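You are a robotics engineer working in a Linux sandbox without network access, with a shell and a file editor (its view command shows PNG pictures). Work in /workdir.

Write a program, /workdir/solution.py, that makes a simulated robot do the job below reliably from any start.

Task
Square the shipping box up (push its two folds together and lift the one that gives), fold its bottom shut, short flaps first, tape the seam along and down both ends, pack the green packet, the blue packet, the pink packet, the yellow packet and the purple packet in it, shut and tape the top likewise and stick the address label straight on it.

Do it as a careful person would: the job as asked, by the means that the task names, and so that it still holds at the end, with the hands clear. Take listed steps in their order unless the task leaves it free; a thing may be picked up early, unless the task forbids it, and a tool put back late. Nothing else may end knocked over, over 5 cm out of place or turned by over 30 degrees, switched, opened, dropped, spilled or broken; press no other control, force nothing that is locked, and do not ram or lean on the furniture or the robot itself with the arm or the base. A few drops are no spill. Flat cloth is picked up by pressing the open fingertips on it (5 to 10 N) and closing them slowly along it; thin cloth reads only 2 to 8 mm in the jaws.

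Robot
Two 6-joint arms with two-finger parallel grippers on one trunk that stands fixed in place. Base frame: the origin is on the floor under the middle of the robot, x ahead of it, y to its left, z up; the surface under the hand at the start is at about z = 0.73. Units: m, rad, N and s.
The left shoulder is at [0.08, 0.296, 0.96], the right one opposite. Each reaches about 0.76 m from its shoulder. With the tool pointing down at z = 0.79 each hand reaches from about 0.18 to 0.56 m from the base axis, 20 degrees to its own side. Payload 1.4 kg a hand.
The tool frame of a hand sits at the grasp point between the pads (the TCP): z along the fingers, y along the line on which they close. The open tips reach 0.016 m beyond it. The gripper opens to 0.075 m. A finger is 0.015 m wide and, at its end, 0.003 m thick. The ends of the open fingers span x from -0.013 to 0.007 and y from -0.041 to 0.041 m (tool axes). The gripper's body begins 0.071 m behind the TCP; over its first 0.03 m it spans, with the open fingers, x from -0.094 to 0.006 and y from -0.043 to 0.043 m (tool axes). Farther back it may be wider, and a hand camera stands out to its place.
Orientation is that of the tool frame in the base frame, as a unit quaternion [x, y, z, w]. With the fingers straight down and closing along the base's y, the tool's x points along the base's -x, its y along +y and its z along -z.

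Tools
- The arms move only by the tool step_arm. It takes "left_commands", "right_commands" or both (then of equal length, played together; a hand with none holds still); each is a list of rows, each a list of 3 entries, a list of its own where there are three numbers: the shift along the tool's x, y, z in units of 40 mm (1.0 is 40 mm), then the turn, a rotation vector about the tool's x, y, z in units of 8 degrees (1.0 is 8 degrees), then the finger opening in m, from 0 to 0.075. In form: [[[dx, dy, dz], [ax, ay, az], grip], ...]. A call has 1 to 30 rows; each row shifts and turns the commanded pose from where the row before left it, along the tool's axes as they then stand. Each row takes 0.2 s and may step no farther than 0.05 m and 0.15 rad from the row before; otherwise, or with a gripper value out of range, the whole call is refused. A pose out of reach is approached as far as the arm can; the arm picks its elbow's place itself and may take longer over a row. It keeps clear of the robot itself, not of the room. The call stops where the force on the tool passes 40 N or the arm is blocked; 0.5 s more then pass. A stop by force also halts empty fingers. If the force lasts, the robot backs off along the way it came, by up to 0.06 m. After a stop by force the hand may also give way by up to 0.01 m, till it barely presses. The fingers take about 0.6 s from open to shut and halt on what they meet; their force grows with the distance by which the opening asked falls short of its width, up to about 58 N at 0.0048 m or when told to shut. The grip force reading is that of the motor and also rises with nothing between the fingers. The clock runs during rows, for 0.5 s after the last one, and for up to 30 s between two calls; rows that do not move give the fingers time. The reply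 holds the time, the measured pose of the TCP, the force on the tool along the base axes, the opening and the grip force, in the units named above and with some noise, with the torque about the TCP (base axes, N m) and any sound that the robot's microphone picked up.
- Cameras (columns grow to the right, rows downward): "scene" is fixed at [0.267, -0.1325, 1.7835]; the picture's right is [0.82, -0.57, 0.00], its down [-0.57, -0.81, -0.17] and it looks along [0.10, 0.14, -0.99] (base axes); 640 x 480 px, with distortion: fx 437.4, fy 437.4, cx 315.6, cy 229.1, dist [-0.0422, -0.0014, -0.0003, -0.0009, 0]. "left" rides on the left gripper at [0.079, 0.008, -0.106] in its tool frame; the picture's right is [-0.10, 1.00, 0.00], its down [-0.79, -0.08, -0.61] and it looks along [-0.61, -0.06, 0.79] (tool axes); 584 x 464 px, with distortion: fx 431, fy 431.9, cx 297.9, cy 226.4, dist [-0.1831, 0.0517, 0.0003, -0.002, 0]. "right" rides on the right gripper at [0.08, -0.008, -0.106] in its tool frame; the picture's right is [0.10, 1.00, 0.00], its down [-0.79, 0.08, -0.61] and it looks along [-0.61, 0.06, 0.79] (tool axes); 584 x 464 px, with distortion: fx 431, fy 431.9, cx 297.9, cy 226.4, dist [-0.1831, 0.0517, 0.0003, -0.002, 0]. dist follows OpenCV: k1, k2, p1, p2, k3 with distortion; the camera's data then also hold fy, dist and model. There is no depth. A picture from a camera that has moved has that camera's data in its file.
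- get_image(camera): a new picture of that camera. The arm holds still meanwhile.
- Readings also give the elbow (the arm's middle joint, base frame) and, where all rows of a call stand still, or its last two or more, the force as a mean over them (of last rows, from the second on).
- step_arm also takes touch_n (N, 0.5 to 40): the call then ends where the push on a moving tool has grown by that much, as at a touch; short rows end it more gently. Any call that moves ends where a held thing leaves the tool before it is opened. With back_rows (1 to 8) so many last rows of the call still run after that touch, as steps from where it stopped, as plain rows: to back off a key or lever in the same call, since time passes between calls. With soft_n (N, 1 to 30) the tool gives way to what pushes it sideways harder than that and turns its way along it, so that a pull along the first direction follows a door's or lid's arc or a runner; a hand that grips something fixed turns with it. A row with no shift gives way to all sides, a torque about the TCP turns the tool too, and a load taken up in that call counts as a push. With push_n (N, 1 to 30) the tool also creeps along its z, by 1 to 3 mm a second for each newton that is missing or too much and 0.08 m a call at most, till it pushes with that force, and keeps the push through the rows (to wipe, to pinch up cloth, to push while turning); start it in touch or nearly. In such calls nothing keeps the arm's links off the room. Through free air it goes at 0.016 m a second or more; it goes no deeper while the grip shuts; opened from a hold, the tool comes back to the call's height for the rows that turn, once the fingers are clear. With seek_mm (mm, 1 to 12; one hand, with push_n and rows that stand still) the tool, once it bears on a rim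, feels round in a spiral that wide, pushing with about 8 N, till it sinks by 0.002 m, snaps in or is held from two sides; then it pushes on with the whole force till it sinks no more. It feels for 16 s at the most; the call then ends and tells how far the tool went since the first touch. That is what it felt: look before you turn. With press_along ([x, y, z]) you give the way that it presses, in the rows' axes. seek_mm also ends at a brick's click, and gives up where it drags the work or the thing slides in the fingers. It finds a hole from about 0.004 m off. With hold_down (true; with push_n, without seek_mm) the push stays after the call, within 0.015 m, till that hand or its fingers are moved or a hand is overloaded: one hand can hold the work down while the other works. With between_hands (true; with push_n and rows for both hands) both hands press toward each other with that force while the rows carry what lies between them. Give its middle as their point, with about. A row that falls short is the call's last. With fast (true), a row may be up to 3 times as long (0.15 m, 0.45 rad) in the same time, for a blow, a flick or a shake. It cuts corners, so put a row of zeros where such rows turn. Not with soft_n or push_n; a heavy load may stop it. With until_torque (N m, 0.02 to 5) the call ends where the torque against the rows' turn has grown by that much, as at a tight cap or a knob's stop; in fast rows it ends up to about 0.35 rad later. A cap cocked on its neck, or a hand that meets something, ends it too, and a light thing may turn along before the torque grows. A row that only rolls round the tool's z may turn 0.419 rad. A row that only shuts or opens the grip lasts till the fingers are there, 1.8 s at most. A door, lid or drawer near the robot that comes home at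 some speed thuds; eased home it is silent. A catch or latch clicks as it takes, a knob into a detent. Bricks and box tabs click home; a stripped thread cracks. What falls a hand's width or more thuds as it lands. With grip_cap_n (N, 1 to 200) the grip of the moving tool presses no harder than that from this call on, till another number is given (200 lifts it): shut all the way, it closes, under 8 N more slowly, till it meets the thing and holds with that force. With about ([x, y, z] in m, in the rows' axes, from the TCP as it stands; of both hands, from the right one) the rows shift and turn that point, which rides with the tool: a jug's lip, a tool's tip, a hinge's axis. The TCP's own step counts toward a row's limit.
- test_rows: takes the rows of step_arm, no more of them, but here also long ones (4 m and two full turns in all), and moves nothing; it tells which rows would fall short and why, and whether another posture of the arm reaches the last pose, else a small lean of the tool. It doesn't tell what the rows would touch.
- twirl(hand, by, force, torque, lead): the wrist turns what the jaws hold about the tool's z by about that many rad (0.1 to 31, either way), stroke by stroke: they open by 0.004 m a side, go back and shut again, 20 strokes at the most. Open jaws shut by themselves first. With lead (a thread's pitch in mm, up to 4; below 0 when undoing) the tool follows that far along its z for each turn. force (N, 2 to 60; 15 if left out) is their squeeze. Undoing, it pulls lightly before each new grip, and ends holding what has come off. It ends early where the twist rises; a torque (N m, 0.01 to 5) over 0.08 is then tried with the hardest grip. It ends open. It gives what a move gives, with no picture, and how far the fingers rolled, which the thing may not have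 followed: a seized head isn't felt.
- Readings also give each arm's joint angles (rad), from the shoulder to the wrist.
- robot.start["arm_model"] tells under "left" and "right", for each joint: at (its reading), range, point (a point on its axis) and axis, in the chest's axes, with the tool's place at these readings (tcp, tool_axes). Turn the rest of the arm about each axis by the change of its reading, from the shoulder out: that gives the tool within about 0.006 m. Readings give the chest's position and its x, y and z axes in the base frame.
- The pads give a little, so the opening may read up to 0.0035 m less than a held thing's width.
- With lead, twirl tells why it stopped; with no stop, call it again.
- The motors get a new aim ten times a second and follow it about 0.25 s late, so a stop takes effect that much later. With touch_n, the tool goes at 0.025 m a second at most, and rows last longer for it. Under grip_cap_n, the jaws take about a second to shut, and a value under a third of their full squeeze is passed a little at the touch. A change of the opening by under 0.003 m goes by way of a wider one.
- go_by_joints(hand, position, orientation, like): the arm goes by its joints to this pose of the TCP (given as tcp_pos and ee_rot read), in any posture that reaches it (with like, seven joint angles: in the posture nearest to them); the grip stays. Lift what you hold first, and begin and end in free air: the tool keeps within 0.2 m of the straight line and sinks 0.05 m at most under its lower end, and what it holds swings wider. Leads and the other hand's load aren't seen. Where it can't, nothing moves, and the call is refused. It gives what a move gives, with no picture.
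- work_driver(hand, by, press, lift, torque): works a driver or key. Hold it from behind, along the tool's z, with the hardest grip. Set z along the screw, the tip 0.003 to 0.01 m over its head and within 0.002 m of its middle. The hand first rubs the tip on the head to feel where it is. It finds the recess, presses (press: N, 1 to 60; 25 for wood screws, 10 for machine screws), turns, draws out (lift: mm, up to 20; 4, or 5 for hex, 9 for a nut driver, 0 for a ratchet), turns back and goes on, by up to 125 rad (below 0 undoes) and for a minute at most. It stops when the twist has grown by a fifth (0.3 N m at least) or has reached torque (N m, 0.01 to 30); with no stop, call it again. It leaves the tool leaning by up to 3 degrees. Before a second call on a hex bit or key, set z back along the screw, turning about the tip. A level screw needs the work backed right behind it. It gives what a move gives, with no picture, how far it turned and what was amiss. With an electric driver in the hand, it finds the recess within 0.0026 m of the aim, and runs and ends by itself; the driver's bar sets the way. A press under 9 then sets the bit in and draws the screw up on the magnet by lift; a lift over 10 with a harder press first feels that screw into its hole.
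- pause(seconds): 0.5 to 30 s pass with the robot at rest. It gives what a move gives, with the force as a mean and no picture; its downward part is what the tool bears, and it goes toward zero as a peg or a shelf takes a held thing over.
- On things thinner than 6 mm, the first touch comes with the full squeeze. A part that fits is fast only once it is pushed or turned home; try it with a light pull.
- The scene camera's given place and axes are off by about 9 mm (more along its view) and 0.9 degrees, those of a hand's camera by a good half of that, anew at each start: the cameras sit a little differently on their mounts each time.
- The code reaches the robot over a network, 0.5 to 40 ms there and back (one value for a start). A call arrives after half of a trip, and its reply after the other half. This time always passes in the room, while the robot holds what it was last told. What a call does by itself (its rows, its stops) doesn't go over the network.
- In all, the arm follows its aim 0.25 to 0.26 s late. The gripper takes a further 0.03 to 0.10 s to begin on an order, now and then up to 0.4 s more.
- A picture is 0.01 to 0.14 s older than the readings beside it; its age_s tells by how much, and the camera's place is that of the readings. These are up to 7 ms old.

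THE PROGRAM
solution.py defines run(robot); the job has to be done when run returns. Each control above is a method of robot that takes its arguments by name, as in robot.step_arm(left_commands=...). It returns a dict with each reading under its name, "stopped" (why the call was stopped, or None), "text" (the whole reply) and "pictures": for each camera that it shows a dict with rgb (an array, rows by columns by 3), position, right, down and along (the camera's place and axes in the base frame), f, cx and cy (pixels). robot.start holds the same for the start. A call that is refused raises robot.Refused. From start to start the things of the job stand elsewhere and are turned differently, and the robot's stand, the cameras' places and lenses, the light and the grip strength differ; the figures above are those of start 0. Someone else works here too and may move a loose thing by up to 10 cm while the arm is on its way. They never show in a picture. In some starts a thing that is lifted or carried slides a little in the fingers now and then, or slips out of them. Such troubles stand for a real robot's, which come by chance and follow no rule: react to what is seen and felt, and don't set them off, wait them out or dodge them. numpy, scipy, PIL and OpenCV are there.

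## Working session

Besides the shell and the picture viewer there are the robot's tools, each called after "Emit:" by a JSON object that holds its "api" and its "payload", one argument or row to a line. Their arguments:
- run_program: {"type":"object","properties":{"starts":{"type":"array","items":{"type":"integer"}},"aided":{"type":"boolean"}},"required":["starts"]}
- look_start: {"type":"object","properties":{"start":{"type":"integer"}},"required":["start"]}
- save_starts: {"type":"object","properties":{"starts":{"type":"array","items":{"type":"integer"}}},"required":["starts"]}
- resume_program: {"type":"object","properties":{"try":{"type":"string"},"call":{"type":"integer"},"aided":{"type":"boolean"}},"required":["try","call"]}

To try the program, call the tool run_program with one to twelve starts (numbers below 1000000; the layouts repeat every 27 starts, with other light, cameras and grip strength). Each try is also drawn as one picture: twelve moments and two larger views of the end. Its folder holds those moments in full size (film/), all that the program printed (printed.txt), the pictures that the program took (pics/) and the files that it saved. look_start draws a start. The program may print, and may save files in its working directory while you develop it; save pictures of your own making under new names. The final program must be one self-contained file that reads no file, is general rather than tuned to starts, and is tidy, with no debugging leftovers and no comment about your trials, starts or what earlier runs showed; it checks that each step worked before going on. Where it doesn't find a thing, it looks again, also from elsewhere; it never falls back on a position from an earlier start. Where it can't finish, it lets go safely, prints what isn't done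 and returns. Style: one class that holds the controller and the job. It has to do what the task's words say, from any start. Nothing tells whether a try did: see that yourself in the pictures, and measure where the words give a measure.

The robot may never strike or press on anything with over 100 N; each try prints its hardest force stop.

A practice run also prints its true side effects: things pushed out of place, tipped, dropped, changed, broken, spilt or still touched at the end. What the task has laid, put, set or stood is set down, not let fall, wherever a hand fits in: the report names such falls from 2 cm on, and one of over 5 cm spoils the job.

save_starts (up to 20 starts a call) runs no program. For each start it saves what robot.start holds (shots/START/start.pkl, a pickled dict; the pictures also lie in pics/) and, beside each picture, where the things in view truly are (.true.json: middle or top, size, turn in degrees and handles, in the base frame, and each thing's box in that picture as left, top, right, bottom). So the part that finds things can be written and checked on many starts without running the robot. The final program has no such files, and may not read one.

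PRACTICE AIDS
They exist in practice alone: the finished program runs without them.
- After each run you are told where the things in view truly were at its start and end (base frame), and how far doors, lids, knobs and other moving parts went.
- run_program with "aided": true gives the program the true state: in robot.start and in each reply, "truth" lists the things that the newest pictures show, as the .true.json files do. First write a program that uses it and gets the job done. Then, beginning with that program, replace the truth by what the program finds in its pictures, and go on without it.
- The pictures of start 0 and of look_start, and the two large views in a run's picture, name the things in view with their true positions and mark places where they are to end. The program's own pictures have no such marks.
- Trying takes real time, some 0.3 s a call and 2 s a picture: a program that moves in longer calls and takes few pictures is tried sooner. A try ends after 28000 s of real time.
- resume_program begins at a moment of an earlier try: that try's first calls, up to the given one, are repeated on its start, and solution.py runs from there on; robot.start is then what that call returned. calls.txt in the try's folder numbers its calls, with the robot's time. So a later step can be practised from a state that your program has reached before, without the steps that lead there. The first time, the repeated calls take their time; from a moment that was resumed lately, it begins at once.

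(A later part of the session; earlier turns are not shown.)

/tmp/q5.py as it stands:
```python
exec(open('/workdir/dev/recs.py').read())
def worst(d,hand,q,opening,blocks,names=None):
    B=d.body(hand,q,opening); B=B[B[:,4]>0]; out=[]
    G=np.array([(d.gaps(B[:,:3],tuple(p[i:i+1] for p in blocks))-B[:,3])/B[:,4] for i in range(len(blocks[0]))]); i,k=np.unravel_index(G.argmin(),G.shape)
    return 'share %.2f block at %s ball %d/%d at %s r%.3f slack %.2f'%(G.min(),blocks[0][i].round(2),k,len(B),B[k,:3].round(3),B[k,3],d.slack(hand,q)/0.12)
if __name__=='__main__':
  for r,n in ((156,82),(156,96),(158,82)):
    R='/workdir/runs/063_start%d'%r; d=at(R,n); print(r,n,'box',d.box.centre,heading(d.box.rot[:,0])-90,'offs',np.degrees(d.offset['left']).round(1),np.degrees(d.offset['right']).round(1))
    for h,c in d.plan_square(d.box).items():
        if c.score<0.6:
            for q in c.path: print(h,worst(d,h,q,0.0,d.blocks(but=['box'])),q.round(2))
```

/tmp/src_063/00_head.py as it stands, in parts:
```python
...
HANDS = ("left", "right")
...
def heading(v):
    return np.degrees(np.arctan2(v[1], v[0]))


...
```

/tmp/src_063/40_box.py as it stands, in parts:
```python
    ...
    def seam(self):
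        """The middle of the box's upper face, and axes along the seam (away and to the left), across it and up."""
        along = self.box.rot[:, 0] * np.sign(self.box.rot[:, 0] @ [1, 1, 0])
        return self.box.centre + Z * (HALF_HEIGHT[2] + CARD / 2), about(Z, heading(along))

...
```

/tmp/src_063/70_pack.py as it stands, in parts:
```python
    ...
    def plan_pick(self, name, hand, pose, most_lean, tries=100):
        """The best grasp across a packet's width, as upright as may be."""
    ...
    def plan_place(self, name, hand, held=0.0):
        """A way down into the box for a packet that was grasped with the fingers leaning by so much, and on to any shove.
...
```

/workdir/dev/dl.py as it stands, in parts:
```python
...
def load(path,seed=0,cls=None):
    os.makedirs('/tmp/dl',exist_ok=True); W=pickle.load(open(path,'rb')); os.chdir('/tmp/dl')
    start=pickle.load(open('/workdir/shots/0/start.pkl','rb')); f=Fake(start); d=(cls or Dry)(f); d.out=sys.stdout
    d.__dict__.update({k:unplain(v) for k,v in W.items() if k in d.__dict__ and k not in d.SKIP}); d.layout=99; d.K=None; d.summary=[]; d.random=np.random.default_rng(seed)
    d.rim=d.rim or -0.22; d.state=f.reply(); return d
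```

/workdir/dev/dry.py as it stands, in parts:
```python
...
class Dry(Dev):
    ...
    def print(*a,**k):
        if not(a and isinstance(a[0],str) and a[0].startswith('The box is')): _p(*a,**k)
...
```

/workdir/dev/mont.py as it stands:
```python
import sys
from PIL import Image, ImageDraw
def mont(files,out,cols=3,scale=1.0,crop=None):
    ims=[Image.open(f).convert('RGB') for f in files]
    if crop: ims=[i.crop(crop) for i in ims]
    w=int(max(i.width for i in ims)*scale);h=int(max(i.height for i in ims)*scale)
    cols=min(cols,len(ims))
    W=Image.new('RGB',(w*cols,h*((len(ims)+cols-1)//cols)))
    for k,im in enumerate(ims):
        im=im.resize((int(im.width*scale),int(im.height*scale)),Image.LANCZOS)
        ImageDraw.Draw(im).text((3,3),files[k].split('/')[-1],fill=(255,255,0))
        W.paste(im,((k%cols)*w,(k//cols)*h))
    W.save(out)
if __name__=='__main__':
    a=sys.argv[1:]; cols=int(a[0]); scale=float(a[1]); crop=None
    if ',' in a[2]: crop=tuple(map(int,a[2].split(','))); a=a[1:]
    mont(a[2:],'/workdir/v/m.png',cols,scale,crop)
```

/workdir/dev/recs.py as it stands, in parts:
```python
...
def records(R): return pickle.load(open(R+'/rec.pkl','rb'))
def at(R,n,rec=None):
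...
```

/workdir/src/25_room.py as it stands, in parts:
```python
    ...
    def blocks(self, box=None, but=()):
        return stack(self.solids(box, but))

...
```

```bash
cd /workdir && grep -h "SETBACK" runs/06[0-3]*/log.txt | sed -e 's/^[^S]*SETBACK//' | cut -c1-140 | sort | uniq -c | sort -rn | head -50; cat src/75_label.py; cat dev/recs.py
```

```text
     14  there is no room to get at the box approach < approach < open_box < square < stand_on_top
      7  there is no room to work on the box bring_box < fold_short < seal
      7  the purple packet is out of reach drag < drag < choose_pick < pack
      6  the gun doesn't get back to its place return_gun
      6  stopped in row 7 (left hand): the arm was blocked; the commanded pose is now the measured one heed_stop < send < move < tape_seam < seal
      5  there is no room to get at the box approach < approach < carry_box < steer < bring_box < seal
      5  the green packet isn't in sight pack
      5  not where it was: box confirm < approach < approach < fold_short < seal
      5  not where it was: box confirm < approach < approach < fold_long < seal
      4  there is no room to get at the blue packet approach < approach < grasp < fetch < pack
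      4  a pose is out of reach heed_stop < send < move < roll_tape < tape_seam < seal
      3  the long flaps catch on the short ones fold_long < seal
      3  not where it was: green confirm < approach < approach < grasp < fetch < pack
      2  there is no room to get at the yellow packet approach < approach < grasp < fetch < pack
      2  the fingers have missed the pink packet grasp < fetch < pack
      2  stopped in row 3 (right hand): the arm was blocked; the commanded pose is now the measured one heed_stop < send < move < move_both < pop_op
      2  stopped in row 11 (right hand): the force on the tool passed its limit at 40 N (the readings are from after the stop); the commanded pose i
      2  stopped in row 11 (right hand): the arm was blocked; the commanded pose is now the measured one heed_stop < send < move < fold_long < seal
      2  not where it was: blue confirm < approach < approach < drag < drag < choose_pick < pack
      2  a pose is out of reach heed_stop < send < move < tape_seam < seal
      1  there is no way into the box for the blue packet choose_pick < pack
      1  the yellow packet doesn't lie flat choose_pick < pack
      1  the roller didn't get over the far edge tape_seam < seal
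      1  the long flaps don't shut fold_long < seal
      1  the green packet is out of reach drag < drag < choose_pick < pack
      1  the fingers have missed the green packet grasp < fetch < pack
      1  the fingers have missed the blue packet grasp < fetch < pack
      1  the box isn't in sight take_stock < take_stock < fold_short < seal
      1  the box isn't in sight aim_tape < aim_tape < seal
      1  stopped in row 9 (right hand): the force on the tool passed its limit at 42 N (the readings are from after the stop); the commanded pose is
      1  stopped in row 8 (right hand): the held thing left the tool; the commanded pose is now the measured one heed_stop < send < swing < travel <
      1  stopped in row 5 (left hand): the force on the tool passed its limit at 40 N (the readings are from after the stop); the commanded pose is 
      1  stopped in row 4 (left hand): the force on the tool passed its limit at 40 N (the readings are from after the stop); the commanded pose is 
      1  stopped in row 3 (left hand): the held thing left the tool; the commanded pose is now the measured one heed_stop < send < move < set_down <
      1  stopped in row 26 (left hand): the held thing left the tool; the commanded pose is now the measured one heed_stop < send < swing < travel <
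      1  stopped in row 21 (left hand): the arm was blocked (arm near the other arm); the commanded pose is now the measured one heed_stop < send < 
      1  stopped in row 2 (left hand): the held thing left the tool; the commanded pose is now the measured one heed_stop < send < move < set_down <
      1  stopped in row 2 (left hand): the arm was blocked; the commanded pose is now the measured one heed_stop < send < swing < travel < tape_seam
      1  stopped in row 17 (right hand): the force on the tool passed its limit at 40 N (the readings are from after the stop); the commanded pose i
      1  stopped in row 16 (right hand): the held thing left the tool; the commanded pose is now the measured one heed_stop < send < swing < travel 
      1  stopped in row 16 (right hand): the force on the tool passed its limit at 40 N (the readings are from after the stop); the commanded pose i
      1  stopped in row 15 (right hand): the force on the tool passed its limit at 43 N (the readings are from after the stop); the commanded pose i
      1  stopped in row 13 (left hand): the arm was blocked (hand on something outside); the commanded pose is now the measured one heed_stop < send
      1  stopped in row 11 (right hand): the arm was blocked (hand on something outside); the commanded pose is now the measured one heed_stop < sen
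      1  stopped in row 10 (right hand): the force on the tool passed its limit at 48 N (the readings are from after the stop); the commanded pose i
      1  stopped in row 10 (right hand): the force on the tool passed its limit at 42 N (the readings are from after the stop); the commanded pose i
      1  stopped in row 10 (right hand): the force on the tool passed its limit at 40 N (the readings are from after the stop); the commanded pose i
      1  stopped in row 10 (right hand): the arm was blocked (hand on something outside); the commanded pose is now the measured one heed_stop < sen
      1  stopped in row 10 (left hand): the force on the tool passed its limit at 40 N (the readings are from after the stop); the commanded pose is
      1  stopped in row 1 (left hand): the held thing left the tool; the commanded pose is now the measured one heed_stop < send < swing < travel < 

    # ---------------------------------------------------------------- the label

    @staticmethod
    def nip(point, frame, pitch, opening):
        """The jaws one above the other, pitched down along the frame's x, with the lower fingertip on a point."""
        tool = frame @ about(Y, 90 + pitch) @ about(Z, -90)
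        return touch(point + tool[:, 1] * np.sign(tool[2, 1]) * opening / 2, tool, opening)

    def peeling(self, pitch):
        """The route on which the right hand pinches the end that overhangs the feeder and peels the label off."""
        centre, rot = self.things["label"]
        return [self.nip(centre + rot @ [along - LABEL[0] / 2, 0, height], rot, pitch, opening) for along, height, opening in (
            (-0.025, -0.018, 0.045), (PINCH - 0.002, -0.02, 0.045), (PINCH - 0.001, -0.004, 0.02), (PINCH - 0.001, -0.002, 0.0),
            (PINCH + 0.02, 0.07, 0.0), (PINCH + 0.02, 0.13, 0.0))]

    def label_room(self):
        """How much room the box, once it is shut, leaves the hand that takes the label."""
        shut = stack(self.panels(self.with_flaps([*SHORT, *LONG], 90)))
        return max(self.room(self.body("right", self.inverse("right", *way[:2]), way.opening), shut)[0]
                   for way in (self.peeling(45)[1], self.peeling(62)[1]))

    def plan_peel(self):
        return self.choose("right", self.peeling, [38], [72], [self.blocks(but=["label"])] * 6, first=[40], tries=40, cost=0.01)

    def take_label(self):
        """Take the label off its feeder, with the box out of the way."""
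        if self.plan_peel().score < 0.15 and self.label_room() < 0.6:
            self.steer(self.box.centre[0], self.box.centre[1] + 0.05, 0)
        choice = self.plan_peel()
        self.approach("label", right=choice)
        self.move(0.035, 3, right=choice.route[1:4])
        self.move(0.05, right=choice.route[4:])
        self.travel("right", PARK, speed=0.15)
        self.check(not self.locate("label", [self.look("scene")], self.things["label"], 0.01).sure, "the label is still on its feeder")
        self.fixed += placed(SOLIDS["label"][:1], *self.things.pop("label"))
        self.holding["right"] = "label"

    def stick_label(self):
        """Lay the label on a long flap, free end first, press it down, let go and pat it all over."""
        (middle, frame), free = self.seam(), LABEL[0] - PINCH

        def laying(spot, pitch):
            return [self.nip(spot + frame @ (X * (LABEL[0] / 2 - back) - about(Y, angle) @ X * free + Z * up), frame, pitch, opening)
                    for angle, back, up, opening in ((55, 0, 0.04, 0), (55, 0, 0, 0), (40, 0, 0, 0), (25, 0, 0, 0), (8, 0, 0, 0),
                                                     (8, 0, 0, 0.016), (8, 0.035, 0, 0.016), (8, 0.05, 0.05, 0.016))]

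        def patting(spot, *angles):
            return [touch(spot + frame @ [along, 0, up], frame @ leaning(*angles), 0.04)
                    for along in (0.03, 0.0, -0.025, -0.045, 0.045) for up in (0.025, 0.001)]

        plans = []
        for side in (1, -1):
            spot = middle + frame @ Y * side * 0.041
            lay = self.choose("right", partial(laying, spot), [36], [52], first=[40], tries=12, cost=0.02)
            pat = self.choose("left", partial(patting, spot), [-30, -45, -15], [30, 10, 15], first=[-10, -10, 0], cost=0.003,
                              others=[self.body("right", lay.path[5], 0.016)] * 2 + [None] * 8, tries=100)
            plans.append((min(lay.score, pat.score, 0.7) + 0.05 * side, spot, lay, pat))
        _, spot, lay, pat = max(plans, key=lambda plan: plan[0])
        self.approach("box", right=lay)
        self.move(0.04, right=lay.route[1:5])
        self.travel("left", pat.path[0], 0.04)
        for k, (over, on) in enumerate(zip(pat.route[::2], pat.route[1::2])):
            self.move(0.1, left=over)
            self.move(0.04, 1, left=[on, self.bear_down("left", on, 6)])
            if k == 0:
                self.let_go("right")
                self.things["label"] = spot, frame
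                self.move(0.05, 3, right=lay.route[5])
                self.move(0.05, right=lay.route[6:])
                self.park("right")
            self.move(0.06, left=[on, over])

    def label_box(self):
        """Stick the label on the box's top, and see that it lies there straight."""
        self.take_stock()
        if "label" in self.things and not self.in_box("label"):
            self.take_label()
        if self.holding["right"]:
            self.stick_label()
        self.take_stock("label")
        self.check(self.in_box("label") and abs(self.things["label"][1][:, 0] @ self.box.rot[:, 1]) < 0.15, "the label isn't straight on the box")
        del self.things["label"]
import sys,glob,pickle,os
os.environ['OMP_NUM_THREADS']=os.environ['OPENBLAS_NUM_THREADS']='1'
exec(compile(''.join(open(f).read() for f in sorted(glob.glob('/workdir/src/*.py')))+open('/workdir/dev/harness.py').read(),'sol','exec'))
DRY=True
class Stub:
    Refused=ValueError
    start=pickle.load(open('/workdir/shots/0/start.pkl','rb'))
def records(R): return pickle.load(open(R+'/rec.pkl','rb'))
def at(R,n,rec=None):
    "a Dev as it stood after call n of a run"
    rec=[r for r in rec or records(R) if r['n']<=n]; cwd=os.getcwd(); os.chdir('/tmp'); d=Dev(Stub()); os.chdir(cwd); d.out=sys.stdout
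    S=pickle.load(open(R+'/ck_end.pkl','rb')); S.update(rec[-1]['snap'])
    d.__dict__.update({k:unplain(v) for k,v in S.items() if k not in d.SKIP}); d.state=[x for x in rec if 'left_tcp_pos' in x['reply']][-1]['reply']
    d.cargo={h:np.zeros((0,5)) for h in HANDS}
    if d.holding['left']=='gun': d.hold_gun(*d.gun_hold)
    for r in rec[-3:]: d.calls=r['n']; d.see(r['reply'])
    return d
def view(R,n,d,rec=None):
    r=[r for r in rec or records(R) if r['n']==n][0]; v=dict(r['view']); v['rgb']=np.ascontiguousarray(cv2.imread('%s/v%04d_%s.png'%(R,n,v['name']))[:,:,::-1]); v['clear']=d.clear_of_robot(v); return v
def show_fit(b,name,view,blocks,hiders,s=2,reach=0.005,pad=25):
    pts,dirs=b.edge_points(blocks); i,sd,off,w=b.find_edges(name,view,pts,dirs,stack(blocks),stack(hiders),reach)
    im=(255*(view['rgb']/255)**0.7).astype('u1'); im[view['clear']==0]//=2; im=cv2.resize(im,None,fx=s,fy=s,interpolation=cv2.INTER_CUBIC)
    for p,q,ww in zip(b.project(view,pts[i]),b.project(view,pts[i]+sd*off[:,None]),w):
        cv2.circle(im,tuple(((p+.5)*s).astype(int)),1,(0,0,255),-1); cv2.circle(im,tuple(((q+.5)*s).astype(int)),2,(255,int(255*ww),0),-1)
    P=b.project(view,pts); P=P[(P>-90).all(1)]
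    if len(P):
        lo=np.maximum((P.min(0)-pad)*s,0).astype(int); hi=((P.max(0)+pad)*s).astype(int); im=im[lo[1]:hi[1],lo[0]:hi[0]]
    return im[:,:,::-1]
def sheet(ims,h=300,f='/workdir/v/m.png'):
    ims=[cv2.resize(i,None,fx=h/i.shape[0],fy=h/i.shape[0]) for i in ims if i.size]; cv2.imwrite(f,np.hstack(ims))
```

```bash
cd /workdir && cat > /tmp/q6.py <<'E'
exec(open('/tmp/q5.py').read().split("if __name__")[0])
R='/workdir/runs/063_start142'
import re
L=[l for l in open(R+'/log.txt') if 'SETBACK' in l and 'purple' in l]
print(L[0][:200])
rec=records(R); n=rec[-1]['n']; d=at(R,n,rec); d.rim=min(-0.2,d.rim)
print('box',d.box.centre,heading(d.seam()[1][:,0]),'edge',d.edge,'rim',d.rim)
for k,(c,r) in d.things.items(): print(k,c.round(3),round(heading(r[:,0])))
print('offs',np.degrees(d.offset['left']).round(1),np.degrees(d.offset['right']).round(1))
for h in HANDS:
    for lean in (-30,-20,-10,0,10,20,30):
        print(h,lean,round(d.plan_place('purple',h,lean).score,2),end='; ')
    print()
for h in HANDS:
    p=d.plan_pick('purple',h,d.things['purple'],52); print(h,p.score,p.values)
    for q,w in zip(p.path,p.route): print(worst(d,h,q,w.opening,d.blocks(but=['purple'])),q.round(2))
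E
python3 /tmp/q6.py; grep -E "SETBACK|STEP|PLACE|DRAG|PICK" runs/063_start142/log.txt | tail -40 | cut -c1-200; ls runs/063_start142/*scene* | tail -2
```

```text
#344 SETBACK the purple packet is out of reach drag < drag < choose_pick < pack

box [0.351 0.091 0.782] 72.86875615492987 edge 0.2 rim -0.20926113364776885
label [ 0.357 -0.189  0.805] 17
gun [0.487 0.423 0.759] 11
purple [ 0.204 -0.176  0.742] 21
offs [ 1.   0.1 -0.3  1.6  0.8 -1. ] [-0.7 -0.   0.2  2.5 -0.5 -3.5]
#389 PLACE purple left held -30 -0.96 [ 30.257  -5.961   0.137  -0.      0.01   42.939 -13.418   0.226   0.007  -0.021]
left -30 -0.96; #389 PLACE purple left held -20 -1.00 [28.881 -0.967 -0.084  0.002  0.006 27.72   7.428 -2.081  0.005 -0.011]
left -20 -1.0; #389 PLACE purple left held -10 -1.06 [29.608 14.827 -0.205  0.001 -0.    27.169 21.91  -5.17   0.031  0.024]
left -10 -1.06; #389 PLACE purple left held 0 -0.80 [13.449  1.456 -0.02   0.002  0.011 32.32   6.095 -4.563  0.045 -0.008]
left 0 -0.8; #389 PLACE purple left held 10 -0.92 [38.505  0.271  0.08  -0.004  0.002  5.872 -4.802  3.424  0.008 -0.04 ]
left 10 -0.92; #389 PLACE purple left held 20 -0.87 [ 17.928  -6.468   0.061  -0.002   0.007  39.628 -34.328  -4.067  -0.039  -0.017]
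left 20 -0.87; #389 PLACE purple left held 30 -1.06 [36.933  0.961  0.19  -0.     0.006 -3.003 17.701  2.834  0.045  0.04 ]
left 30 -1.06; 
#389 PLACE purple right held -30 0.50 [-14.512   0.875  -0.166   0.002   0.014 -41.444  -9.528 -10.101  -0.012  -0.031]
right -30 0.5; #389 PLACE purple right held -20 0.50 [-14.054   1.466  -0.075   0.      0.014 -35.82  -23.39  -11.999  -0.009  -0.034]
right -20 0.5; #389 PLACE purple right held -10 0.50 [-14.499   1.704  -0.338  -0.003   0.014   3.212 -25.417  -3.814  -0.057  -0.034]
right -10 0.5; #389 PLACE purple right held 0 0.39 [-12.365   0.41    0.375   0.      0.014 -28.59   -5.763   7.328  -0.036  -0.04 ]
right 0 0.39; #389 PLACE purple right held 10 0.28 [-11.623   1.328   0.029  -0.003   0.014  -0.065 -34.332   5.422   0.009  -0.024]
right 10 0.28; #389 PLACE purple right held 20 0.15 [ -8.978   2.998   0.424  -0.      0.014 -36.486  -9.827  11.018   0.032  -0.029]
right 20 0.15; #389 PLACE purple right held 30 0.04 [ -9.91    1.268   0.753  -0.007   0.014 -19.81  -34.799   0.195  -0.003  -0.037]
right 30 0.04; 
left -0.5565707823485838 [-23.63   -6.56    0.154]
share 0.54 block at [ 0.33 -0.2   0.79] ball 115/174 at [ 0.318 -0.182  0.812] r0.000 slack 1.06 [1.04 1.27 0.63 1.32 1.14 1.3 ]
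share -0.45 block at [ 0.33 -0.2   0.79] ball 104/174 at [ 0.332 -0.212  0.783] r0.000 slack 1.44 [1.04 1.34 0.68 1.2  1.14 1.31]
right -0.751313895490968 [-24.155 -18.     -8.24 ]
share 0.10 block at [ 0.38 -0.18  0.77] ball 116/174 at [ 0.314 -0.162  0.806] r0.000 slack 5.23 [0.55 0.56 2.07 0.91 1.5  0.5 ]
share -0.51 block at [ 0.38 -0.18  0.77] ball 108/174 at [ 0.319 -0.159  0.776] r0.000 slack 6.49 [0.55 0.69 2.09 0.76 1.5  0.5 ]
#253 PLACE green left held 0 0.52 [ 2.248  1.189 -4.083  0.001  0.002 28.247 12.531 11.462 -0.017  0.019]
#253 PLACE green right held 0 0.38 [ 4.131  2.35   0.209  0.005  0.007 12.895 -7.497 -3.603 -0.03   0.015]
#253 PLACE green left held 0 0.54 [ 3.415  3.133  0.72  -0.001  0.    41.677 11.632 11.079 -0.     0.02 ]
#274 STEP 6 packing the blue packet t=696 cpu=185
#275 PLACE blue left held 0 0.82 [ -0.838  23.217  -2.288   0.003   0.004 -17.666  16.239   6.745  -0.003  -0.007]
#275 PLACE blue right held 0 0.42 [  4.367 -24.206  -1.     -0.003   0.001  34.274   0.273  -5.551  -0.022   0.027]
#284 DRAGGED blue [0.562 0.16 ] [0.511 0.256]
#284 PLACE blue left held 2 0.74 [ -2.837 -23.61    3.661   0.001   0.013 -10.258 -26.208  -8.234  -0.004  -0.009]
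#304 STEP 7 packing the pink packet t=773 cpu=211
#305 PLACE pink left held 0 0.92 [-0.395  6.048 -0.848  0.     0.001 -4.556 37.083 -5.393  0.002 -0.032]
#305 PLACE pink right held 0 0.56 [  3.464  -8.761  -0.612  -0.005   0.009  39.611 -26.66    1.44    0.001  -0.001]
#305 PLACE pink left held 34 0.86 [ -0.335  -5.789   1.246  -0.      0.011 -47.743 -24.135  -3.354  -0.036   0.004]
#324 STEP 8 packing the yellow packet t=818 cpu=223
#325 PLACE yellow left held 0 0.42 [-10.914  -2.988   0.192   0.      0.014  20.479   4.402   4.17    0.019   0.035]
#325 PLACE yellow right held 0 0.46 [ -9.68   -0.431  -0.082  -0.002   0.013 -12.647  38.345   0.749  -0.026   0.035]
#325 PLACE yellow right held 10 0.33 [-10.113  -0.008   3.326   0.005   0.014  15.028   2.998   2.268  -0.055   0.032]
#343 STEP 9 packing the purple packet t=872 cpu=247
#344 PLACE purple left held 0 -0.96 [37.863 -1.676 -0.499 -0.008  0.012 14.368 -4.693  8.27   0.042 -0.039]
#344 PLACE purple right held 0 0.39 [-11.685   2.491  -0.422  -0.      0.014 -48.      7.557  -4.446  -0.033  -0.027]
#344 SETBACK the purple packet is out of reach drag < drag < choose_pick < pack
#348 PLACE purple left held 0 -0.75 [ 12.883   3.531   0.005   0.003  -0.     14.3   -18.718  -0.462   0.017  -0.032]
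#348 PLACE purple right held 0 0.37 [-14.715   2.065  -0.129  -0.005   0.011   2.786 -31.01    1.42    0.004  -0.032]
#348 SETBACK the purple packet is out of reach drag < drag < choose_pick < pack
#352 PLACE purple left held 0 -0.88 [ 37.203  -3.685   0.012  -0.006  -0.     -0.486 -17.231  -9.395  -0.002  -0.036]
#352 PLACE purple right held 0 0.42 [-12.914   1.102   0.062  -0.002   0.014   5.005 -23.668  11.173  -0.018  -0.035]
#352 SETBACK the purple packet is out of reach drag < drag < choose_pick < pack
#356 PLACE purple left held 0 -0.92 [31.578 -4.68  -0.052  0.001  0.011 10.434 -3.641 -8.093 -0.05  -0.028]
#356 PLACE purple right held 0 0.44 [-12.812   1.036  -0.755  -0.002   0.014 -40.306   0.018   1.337  -0.027  -0.038]
#356 SETBACK the purple packet is out of reach drag < drag < choose_pick < pack
#360 PLACE purple left held 0 -0.90 [ 37.294 -11.006   0.516  -0.007   0.002  36.787  -5.66   -0.092  -0.01   -0.036]
#360 PLACE purple right held 0 0.36 [-11.262   1.531   0.915   0.      0.014 -24.189 -13.128  -2.181  -0.028  -0.019]
#360 SETBACK the purple packet is out of reach drag < drag < choose_pick < pack
#364 PLACE purple left held 0 -0.83 [ 14.798 -11.177   0.181  -0.001   0.006  22.865  14.784   4.997  -0.026  -0.038]
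#364 PLACE purple right held 0 0.39 [-11.114   2.062   0.504   0.      0.014   7.374 -34.372  -0.333  -0.012  -0.015]
#364 SETBACK the purple packet is out of reach drag < drag < choose_pick < pack
#368 PLACE purple left held 0 -0.89 [ 32.461  -1.678   0.171  -0.      0.01   22.341 -20.592   7.906   0.01   -0.03 ]
#368 PLACE purple right held 0 0.41 [-13.287   2.847   0.215  -0.003   0.014 -29.513 -24.131   6.932   0.033  -0.037]
#368 SETBACK the purple packet is out of reach drag < drag < choose_pick < pack
#371 STEP 10 putting the gun back t=952 cpu=302
#389 STEP 11 clearing the hands t=975 cpu=305
runs/063_start142/v0387_scene.png
runs/063_start142/v0389_scene.png
```

```bash
cd /workdir && python3 dev/mont.py 2 1.3 runs/063_start142/v0389_scene.png $(ls runs/063_start142/v00*_scene.png | head -1); python3 - <<'E'
import json,glob
for i in range(27):
    t=json.load(open(glob.glob('/workdir/shots/%d/pics/*scene*.true.json'%i)[0]))
    if i==0: print(str(t)[:1500])
E
```

```text
{'time_s': 0.0, 'things': [{'name': 'shipping box', 'centre': [0.424, 0.229, 0.732], 'size': [0.24, 0.101, 0.004], 'yaw': -87.0, 'tilt': 0, 'foot_top_z': [0.73, 0.733]}, {'name': 'green packet', 'centre': [0.629, 0.3, 0.746], 'size': [0.08, 0.05, 0.032], 'yaw': 128.0, 'tilt': 0, 'foot_top_z': [0.73, 0.762], 'box': [319, 72, 354, 103]}, {'name': 'shipping box inside', 'top': [0.38, 0.227, 0.818], 'size': [0.228, 0.158], 'yaw': -87.0}, {'name': 'blue packet', 'centre': [0.65, 0.19, 0.745], 'size': [0.082, 0.052, 0.03], 'yaw': -1.0, 'tilt': 0, 'foot_top_z': [0.73, 0.76], 'box': [348, 98, 387, 135]}, {'name': 'pink packet', 'centre': [0.623, 0.09, 0.742], 'size': [0.068, 0.044, 0.024], 'yaw': -56.0, 'tilt': 0, 'foot_top_z': [0.73, 0.754], 'box': [366, 139, 398, 166]}, {'name': 'yellow packet', 'centre':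 [0.648, -0.028, 0.744], 'size': [0.075, 0.046, 0.028], 'yaw': 73.0, 'tilt': 0, 'foot_top_z': [0.73, 0.758], 'box': [403, 166, 433, 202]}, {'name': 'purple packet', 'centre': [0.332, -0.142, 0.742], 'size': [0.074, 0.05, 0.024], 'yaw': -152.0, 'tilt': 0, 'foot_top_z': [0.73, 0.754], 'box': [324, 276, 356, 313]}, {'name': 'address label', 'centre': [0.465, -0.124, 0.805], 'size': [0.076, 0.114, 0.0], 'yaw': -85.0, 'tilt': 0, 'foot_top_z': [0.804, 0.806], 'box': [355, 226, 414, 283]}, {'name': 'shipping box left bottom flap', 'centre': [0.333, 0.26, 0.739], 'handles': [[0.299, 0.23, 0.74]], 'moves': 'turns', 'axis': [0.05, -1.0, 0.03], 'pivot': [0.376, 0.262, 0.739], 'now': 0.0, 'shu
```

View /workdir/v/m.png

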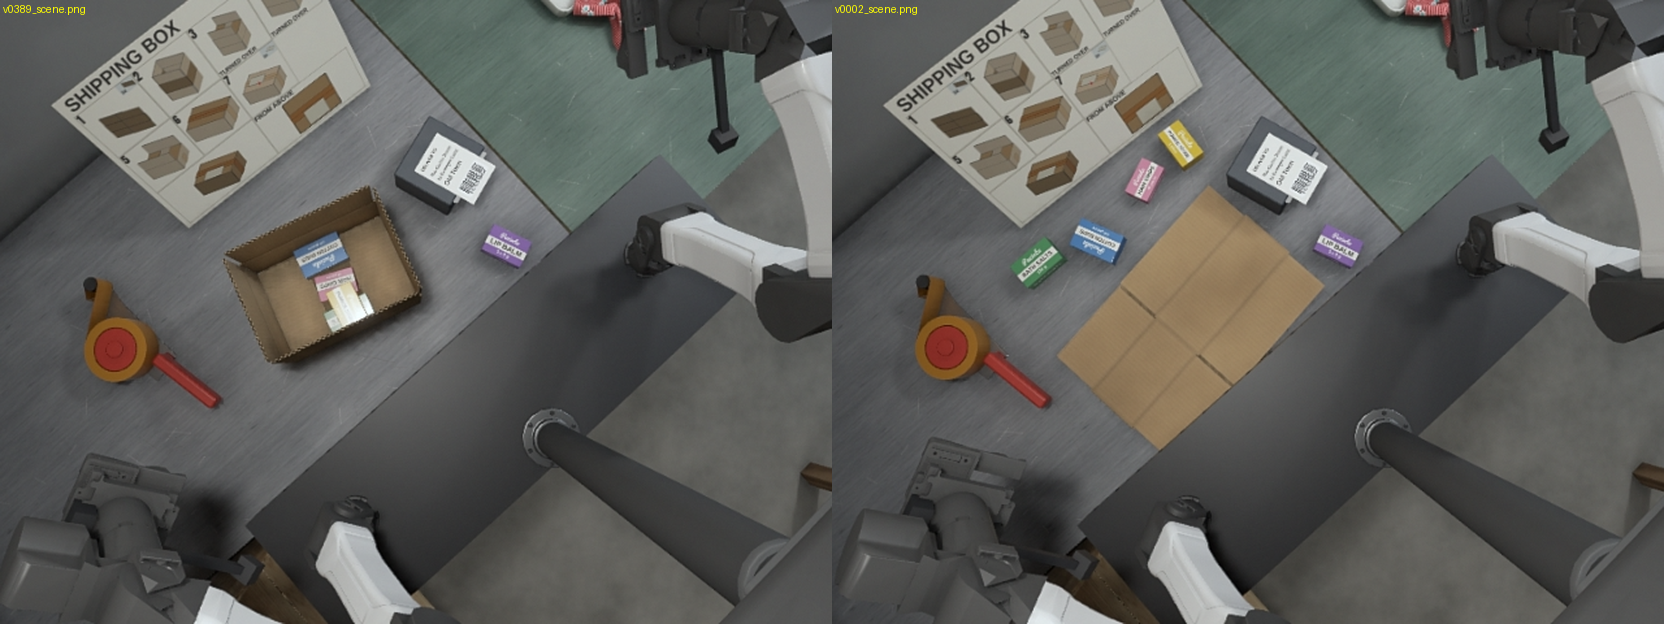

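```bash
cd /workdir && cat > /tmp/q7.py <<'E'
exec(open('/tmp/q5.py').read().split("if __name__")[0])
R='/workdir/runs/063_start142'
rec=records(R); n=rec[-1]['n']; d=at(R,n,rec)
c,r=d.things['purple']
for lim in (5,20):
  print('lim',lim)
  for y in np.arange(-0.2,0.02,0.03):
    print('%.2f'%y,' '.join('%5.2f'%(d.plan_pick('purple','right',(np.array([x,y,c[2]]),r),lim,40).score) for x in np.arange(0.2,0.33,0.025)))
E
python3 /tmp/q7.py; python3 - <<'E'
import json,glob
for i in range(27):
    t=json.load(open(glob.glob('/workdir/shots/%d/pics/*scene*.true.json'%i)[0]))
    print(i,' | '.join('%s %.2f %.2f %d'%(x['name'][:6],*x['centre'][:2],x['yaw']) for x in t['things'] if x['name'] in('purple packet','yellow packet','address label','pink packet')))
E
```

```text
lim 5
-0.20 -0.69 -1.53 -1.08 -0.81 -2.81 -14.53
-0.17 -0.76 -1.58 -1.02 -1.15 -3.98 -14.65
-0.14 -0.84 -1.23 -1.05 -1.88 -4.27 -30.23
-0.11 -0.74 -1.11 -1.11 -0.59 -3.48 -20.11
-0.08 -1.41 -1.33 -1.19 -0.53 -0.71 -0.99
-0.05 -0.61 -0.56 -0.66 -0.73 -0.84 -1.38
-0.02 -0.50 -0.52 -0.63 -0.45 -0.35 -0.32
0.01 -0.61 -1.01 -0.22 -0.37 -0.17 -0.12
lim 20
-0.20 -0.63 -1.16 -0.98 -0.83 -2.38 -15.11
-0.17 -0.57 -1.66 -1.17 -0.88 -4.81 -14.58
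-0.14 -1.11 -1.38 -1.08 -1.60 -5.29 -30.14
-0.11 -0.91 -1.11 -1.09 -0.69 -3.71 -23.57
-0.08 -1.44 -1.45 -1.07 -0.54 -0.10 -0.60
-0.05 -0.71 -0.59 -0.76 -0.52 -0.60 -0.48
-0.02 -0.65 -0.51 -0.53 -0.39 -0.42 -0.55
0.01 -0.45 -0.61 -0.52 -0.38 -0.40 -0.21
0 pink p 0.62 0.09 -56 | yellow 0.65 -0.03 73 | purple 0.33 -0.14 -152 | addres 0.47 -0.12 -85
1 pink p 0.60 0.03 -71 | yellow 0.56 -0.12 83 | purple 0.22 -0.17 108 | addres 0.43 -0.20 -90
2 pink p 0.64 -0.16 -95 | yellow 0.66 -0.05 37 | purple 0.40 -0.13 137 | addres 0.52 -0.13 -89
3 pink p 0.64 0.06 10 | yellow 0.62 -0.13 -37 | purple 0.36 -0.15 -110 | addres 0.48 -0.15 -90
4 pink p 0.62 -0.16 -109 | yellow 0.66 0.02 78 | purple 0.36 -0.20 -20 | addres 0.47 -0.18 -85
5 pink p 0.56 0.16 22 | yellow 0.58 0.02 -36 | purple 0.28 -0.06 39 | addres 0.41 -0.10 -90
6 pink p 0.64 0.06 -95 | yellow 0.67 -0.11 53 | purple 0.39 -0.15 -52 | addres 0.49 -0.14 -88
7 pink p 0.54 0.00 -68 | yellow 0.54 -0.09 175 | purple 0.22 -0.17 -158 | addres 0.37 -0.19 -72
8 pink p 0.61 -0.04 108 | yellow 0.64 -0.13 -35 | purple 0.38 -0.23 -109 | addres 0.48 -0.20 -90
9 pink p 0.65 0.03 -7 | yellow 0.65 -0.13 -78 | purple 0.39 -0.20 75 | addres 0.48 -0.20 -90
10 pink p 0.76 -0.20 50 | yellow 0.66 -0.01 -122 | purple 0.48 -0.19 -159 | addres 0.58 -0.20 -87
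11 pink p 0.66 0.05 68 | yellow 0.38 -0.23 103 | purple 0.28 -0.24 -110 | addres 0.48 -0.20 -90
12 pink p 0.66 0.04 -86 | yellow 0.68 -0.06 171 | purple 0.36 -0.16 -142 | addres 0.53 -0.20 -90
13 pink p 0.64 0.13 154 | yellow 0.62 0.04 -66 | purple 0.34 -0.15 44 | addres 0.48 -0.10 -90
14 pink p 0.64 -0.03 82 | yellow 0.65 -0.13 69 | purple 0.37 -0.19 -109 | addres 0.49 -0.17 -102
15 pink p 0.59 0.01 114 | yellow 0.63 -0.10 44 | purple 0.35 -0.13 68 | addres 0.47 -0.19 -85
16 pink p 0.63 0.08 -59 | yellow 0.65 -0.11 -131 | purple 0.29 -0.14 33 | addres 0.48 -0.15 -90
17 pink p 0.65 0.04 -80 | yellow 0.67 -0.07 -148 | purple 0.39 -0.19 33 | addres 0.51 -0.17 -81
18 pink p 0.65 0.10 34 | yellow 0.63 -0.14 -128 | purple 0.32 -0.16 -134 | addres 0.48 -0.15 -90
19 pink p 0.64 0.06 -27 | yellow 0.66 -0.05 -24 | purple 0.41 -0.12 56 | addres 0.52 -0.10 -88
20 pink p 0.66 0.09 -86 | yellow 0.69 -0.02 -129 | purple 0.37 -0.11 -108 | addres 0.53 -0.15 -90
21 pink p 0.60 0.14 -133 | yellow 0.48 -0.07 112 | purple 0.24 -0.10 101 | addres 0.34 -0.08 -89
22 pink p 0.67 0.07 -2 | yellow 0.70 -0.08 161 | purple 0.42 -0.20 -27 | addres 0.52 -0.19 -96
23 pink p 0.61 0.05 -127 | yellow 0.56 -0.04 11 | purple 0.26 -0.11 31 | addres 0.43 -0.15 -90
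24 pink p 0.70 -0.02 49 | yellow 0.68 0.12 107 | purple 0.39 -0.10 50 | addres 0.52 -0.09 -91
25 pink p 0.64 0.05 -15 | yellow 0.63 -0.15 -139 | purple 0.35 -0.20 -110 | addres 0.46 -0.17 -91
26 pink p 0.61 0.05 109 | yellow 0.65 -0.10 85 | purple 0.37 -0.19 156 | addres 0.48 -0.20 -90
```

```bash
cd /workdir && grep -n "SETBACK" runs/063_start154/log.txt | cut -c1-220; grep -h "left the tool" runs/063_start149/log.txt | head -3 | cut -c1-400; grep -n "out of reach" runs/063_start154/log.txt | cut -c1-420 | head
```

```text
624:#348 SETBACK there is no room to get at the yellow packet approach < approach < grasp < fetch < pack
721:#397 SETBACK stopped in row 16 (right hand): the held thing left the tool; the commanded pose is now the measured one heed_stop < send < swing < travel < fetch < pack
877:#474 SETBACK a pose is out of reach heed_stop < send < move < tape_seam < seal
969:#529 SETBACK a pose is out of the left arm's reach posture < move < roll_tape < tape_seam < seal
1053:#580 SETBACK a pose is out of reach heed_stop < send < move < tape_seam < seal
#230   set_down 548.7 |l [0.33  0.103 0.785] e[-4.  1.  5.] 0.5d F[ 1.  0. -4.] g49.7/4 stopped in row 2 (left hand): the held thing left the tool; the commanded pose is now the measured one stopped in row 2 (left hand): the held thing left the tool; the commanded pose is now the measured one
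#230 SETBACK stopped in row 2 (left hand): the held thing left the tool; the commanded pose is now the measured one heed_stop < send < move < set_down < fetch < pack
#232   back_off 552.2 |l [0.332 0.103 0.823] e[ 1. -1.  1.] 0.4d F[-0.  0.  0.] g0.0/40 stopped in row 4 (left hand): the held thing left the tool; the commanded pose is now the measured one stopped in row 4 (left hand): the held thing left the tool; the commanded pose is now the measured one
875:#474   tape_seam 1257.9 |r [0.447 0.152 0.847] e[-29.  69.   3.] 26.0d F[-15. -38.  20.] g55.2/0  right hand out of reach, approached as far as the arm can: row 1 (row 1: the arm would meet the other arm; short by 0.015 m and 0.052 rad)
877:#474 SETBACK a pose is out of reach heed_stop < send < move < tape_seam < seal
879:#475   recover 1258.6 |l [0.342 0.069 1.04 ] e[0. 0. 0.] 0.0d F[ 0. -1. -0.] g21.7/53 |r [0.447 0.152 0.847] e[-0.  0. -0.] 0.2d F[-0. -0. -0.] g63.3/0  left hand out of reach, approached as far as the arm can: row 1 (row 1: the arm would meet the other arm; short by 0.038 m and 0.122 rad)
958:#523   tape_seam 1407.7 |l [0.331 0.062 1.039] e[-18. -13.  -4.] 1.4d F[-21.  30.   5.] g21.7/53  left hand out of reach, approached as far as the arm can: row 4 (row 4: the arm would meet the other arm; short by 0.008 m and 0.0 rad) heard: rip
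1051:#580   tape_seam 1568.5 |r [0.441 0.112 0.846] e[ 1. 85.  2.] 33.1d F[-13. -39.  11.] g54.6/0  right hand out of reach, approached as far as the arm can: row 1 (row 1: the arm would meet the other arm; short by 0.005 m and 0.017 rad)
1053:#580 SETBACK a pose is out of reach heed_stop < send < move < tape_seam < seal
```

```bash
cd /workdir && sed -n '862,884p;952,972p;1040,1056p' runs/063_start154/log.txt | cut -c1-330
```

```text
#466   start_tape 1244.5 |l [0.273 0.022 1.008] e[ 1. -1. -1.] 0.4d F[-4.  5.  2.] g21.7/53  
#466       T box [0.419 0.134 0.782] d[1. 1. 0.] rot[-0. -0. -0.] skew 88 91 90 90 90 gun slip [-6. -2. -2.]
#467   start_tape 1249.2 |l [0.287 0.032 1.018] e[4. 1. 3.] 1.3d F[ 6.  1. -1.] g21.7/53  heard: rip, rip
#467       T box [0.419 0.134 0.782] d[1. 1. 0.] rot[-0. -0. -0.] skew 88 91 90 90 90 gun slip [-6.  3. -2.]
#468   start_tape 1252.0 |l [0.314 0.049 1.047] e[ 4. -0.  2.] 1.0d F[-3.  3.  0.] g21.7/53  
#468       T box [0.419 0.134 0.782] d[1. 1. 0.] rot[-0. -0. -0.] skew 88 91 90 90 90 gun slip [-5.  0. -3.]
#469   start_tape 1253.7 |l [0.312 0.049 1.039] e[ 2. -1. -5.] 0.6d F[-3.  3. -5.] g21.7/52  heard: rip
#469       T box [0.419 0.134 0.782] d[1. 1. 0.] rot[-0. -0. -0.] skew 88 91 90 90 90 gun slip [-7. -1. -4.]
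#470   tape_seam 1255.2 |l [0.342 0.069 1.04 ] e[-3. -4. -3.] 1.7d F[-3.  5. -4.] g21.7/53  heard: rip
#470       T box [0.419 0.134 0.782] d[1. 1. 0.] rot[-0. -0. -0.] skew 88 91 90 90 90 gun slip [-7.  0. -3.] roller [-69.   1.   8.]
#472 SIGHT shift 1.3 turned 0.0 true piv 0.8 roller off [-7.  0. -1.]
#473   tape_seam 1257.1 |l [0.342 0.069 1.04 ] e[-3. -4. -4.] 1.7d F[-3.  5. -4.] g21.7/53  
#473       T box [0.419 0.134 0.782] d[1. 1. 0.] rot[-0. -0. -0.] skew 88 91 90 90 90 gun slip [-8. -1. -4.] roller [-69.   1.   8.]
#474   tape_seam 1257.9 |r [0.447 0.152 0.847] e[-29.  69.   3.] 26.0d F[-15. -38.  20.] g55.2/0  right hand out of reach, approached as far as the arm can: row 1 (row 1: the arm would meet the other arm; short by 0.015 m and 0.052 rad)
#474       T box [0.419 0.134 0.782] d[1. 1. 0.] rot[-0. -0. -0.] skew 88 91 90 90 90 gun slip [-8. -1. -4.] roller [-69.   1.   8.]
#474 SETBACK a pose is out of reach heed_stop < send < move < tape_seam < seal
#474 RECOVER True False
#475   recover 1258.6 |l [0.342 0.069 1.04 ] e[0. 0. 0.] 0.0d F[ 0. -1. -0.] g21.7/53 |r [0.447 0.152 0.847] e[-0.  0. -0.] 0.2d F[-0. -0. -0.] g63.3/0  left hand out of reach, approached as far as the arm can: row 1 (row 1: the arm would meet the other arm; short by 0.038 m and 0.122 rad)
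#475       T box [0.419 0.134 0.782] d[1. 1. 0.] rot[-0. -0. -0.] skew 88 91 90 90 90 gun slip [-8. -1. -4.]
#476   back_off 1259.9 |l [0.331 0.091 1.041] e[  1.   4. -17.] 3.9d F[-1.  0.  3.] g21.7/53  
#476       T box [0.419 0.134 0.782] d[1. 1. 0.] rot[-0. -0. -0.] skew 88 91 90 90 90 gun slip [-6. -1. -4.]
#477   back_off 1261.2 |r [0.44  0.133 0.851] e[ -6.  -3. -26.] 3.7d F[-1. -2.  7.] g63.6/0  
#477       T box [0.419 0.134 0.782] d[1. 1. 0.] rot[-0. -0. -0.] skew 88 91 90 90 90 gun slip [-6. -1. -3.]
#520   start_tape 1401.8 |l [0.289 0.035 1.018] e[3. 2. 4.] 1.5d F[ 8. -2. -1.] g21.7/53  heard: rip, rip
#520       T box [0.422 0.138 0.782] d[1. 3. 0.] rot[ 0. -0. -1.] skew 88 91 90 90 90 gun slip [-6.  1. -3.]
#521   start_tape 1404.6 |l [0.316 0.053 1.045] e[ 2.  1. -0.] 0.6d F[-1.  0. -0.] g21.7/53  
#521       T box [0.422 0.138 0.782] d[1. 3. 0.] rot[ 0. -0. -1.] skew 88 91 90 90 90 gun slip [-6. -0. -3.]
#522   start_tape 1406.4 |l [0.312 0.052 1.038] e[-1. -0. -5.] 0.9d F[-2.  2. -5.] g21.7/53  heard: rip
#522       T box [0.422 0.138 0.782] d[1. 3. 0.] rot[ 0. -0. -1.] skew 88 91 90 90 90 gun slip [-8. -2. -4.]
#523   tape_seam 1407.7 |l [0.331 0.062 1.039] e[-18. -13.  -4.] 1.4d F[-21.  30.   5.] g21.7/53  left hand out of reach, approached as far as the arm can: row 4 (row 4: the arm would meet the other arm; short by 0.008 m and 0.0 rad) heard: rip
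#523       T box [0.422 0.138 0.782] d[1. 3. 0.] rot[ 0. -0. -1.] skew 88 91 90 90 90 gun slip [-7. -0. -4.] roller [-85.   0.   7.]
#525 SIGHT shift 6.6 turned 0.0 true piv -0.9 roller off [-7. -0. -6.]
#526   tape_seam 1410.4 |l [0.327 0.065 1.037] e[-1.  4. -7.] 1.9d F[ 2. -4. -6.] g21.7/53  
#526       T box [0.422 0.138 0.782] d[1. 3. 0.] rot[ 0. -0. -1.] skew 88 91 90 90 90 gun slip [-10.  -2.  -4.] roller [-86.   9.   5.]
#527   tape_seam 1414.2 |r [0.478 0.087 0.843] e[-1.  2. -1.] 0.8d F[  0.  -1. -13.] g0.2/40  
#527       T box [0.422 0.138 0.782] d[1. 3. 0.] rot[ 0. -0. -1.] skew 88 91 90 90 90 gun slip [-10.  -2.  -4.] roller [-87.   9.   5.]
#528   tape_seam 1420.6 |l [0.534 0.222 0.998] e[-25.  10. -22.] 10.7d F[20. -9. 12.] g21.8/53  heard: rip, rip, rip, rip
#528       T box [0.422 0.138 0.782] d[1. 3. 0.] rot[ 0. -0. -1.] skew 88 91 90 90 90 gun slip [-8.  4. -4.] roller [25. 40.  3.]
#529   tape_seam 1422.7 |l [0.571 0.254 0.943] e[-40.   8. -51.] 16.2d F[40. -9. 25.] g22.2/53  
#529       T box [0.422 0.138 0.782] d[1. 3. 0.] rot[ 0. -0. -1.] skew 88 91 90 90 90 gun slip [-6.  4. -4.] roller [25. 51.  2.]
#529 SETBACK a pose is out of the left arm's reach posture < move < roll_tape < tape_seam < seal
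#529 RECOVER True False
#530   recover 1424.2 |l [0.53  0.267 0.902] e[-41.  13. -41.] 14.5d F[ 54. -12.  12.] g22.2/53 |r [0.476 0.091 0.848] e[-2.  5.  5.] 2.7d F[ 0. -1. -3.] g19.9/0  
#530       T box [0.422 0.138 0.782] d[1. 3. 0.] rot[ 0. -0. -1.] skew 88 91 90 90 90 gun slip [-7.  3. -4.]
#573   start_tape 1559.7 |l [0.293 0.005 1.017] e[3. 3. 3.] 1.5d F[ 7.  1. -2.] g21.8/53  heard: rip, rip
#573       T box [0.425 0.108 0.782] d[2. 3. 0.] rot[-0. -0. -0.] skew 88 91 90 90 90 gun slip [-6.  2. -1.]
#574   start_tape 1562.5 |l [0.32  0.022 1.051] e[2. 1. 5.] 1.4d F[ 1. -2. -2.] g21.8/53  
#574       T box [0.425 0.108 0.782] d[2. 3. 0.] rot[-0. -0. -0.] skew 88 91 90 90 90 gun slip [-5.  0. -1.]
#575   start_tape 1564.2 |l [0.316 0.024 1.038] e[-1.  2. -5.] 0.9d F[ 3. -4. -8.] g21.8/53  heard: rip
#575       T box [0.425 0.108 0.782] d[2. 3. 0.] rot[-0. -0. -0.] skew 88 91 90 90 90 gun slip [-8. -1. -2.]
#576   tape_seam 1565.8 |l [0.347 0.045 1.04 ] e[-5. -1. -3.] 1.5d F[ 2. -1. -7.] g21.8/53  heard: rip
#576       T box [0.425 0.108 0.782] d[2. 3. 0.] rot[-0. -0. -0.] skew 88 91 90 90 90 gun slip [-6. -1. -2.] roller [-68.   2.   8.]
#578 SIGHT shift 2.0 turned 0.0 true piv 0.1 roller off [-6. -1. -2.]
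#579   tape_seam 1567.8 |l [0.347 0.045 1.04 ] e[-5. -1. -4.] 1.5d F[ 1. -1. -7.] g21.8/53  
#579       T box [0.425 0.108 0.782] d[2. 3. 0.] rot[-0. -0. -0.] skew 88 91 90 90 90 gun slip [-7. -1. -2.] roller [-68.   2.   8.]
#580   tape_seam 1568.5 |r [0.441 0.112 0.846] e[ 1. 85.  2.] 33.1d F[-13. -39.  11.] g54.6/0  right hand out of reach, approached as far as the arm can: row 1 (row 1: the arm would meet the other arm; short by 0.005 m and 0.017 rad)
#580       T box [0.425 0.108 0.782] d[2. 3. 0.] rot[-0. -0. -0.] skew 88 91 90 90 90 gun slip [-7. -1. -2.] roller [-68.   2.   8.]
#580 SETBACK a pose is out of reach heed_stop < send < move < tape_seam < seal
#580 RECOVER True False
#581   recover 1570.0 |l [0.348 0.046 1.042] e[1. 1. 2.] 0.8d F[ 2. -3. -2.] g21.8/54 |r [0.445 0.112 0.848] e[3. 0. 1.] 0.9d F[-1. -0.  1.] g62.1/0  
#581       T box [0.425 0.108 0.782] d[2. 3. 0.] rot[-0. -0. -0.] skew 88 91 90 90 90 gun slip [-5. -1. -1.]
```

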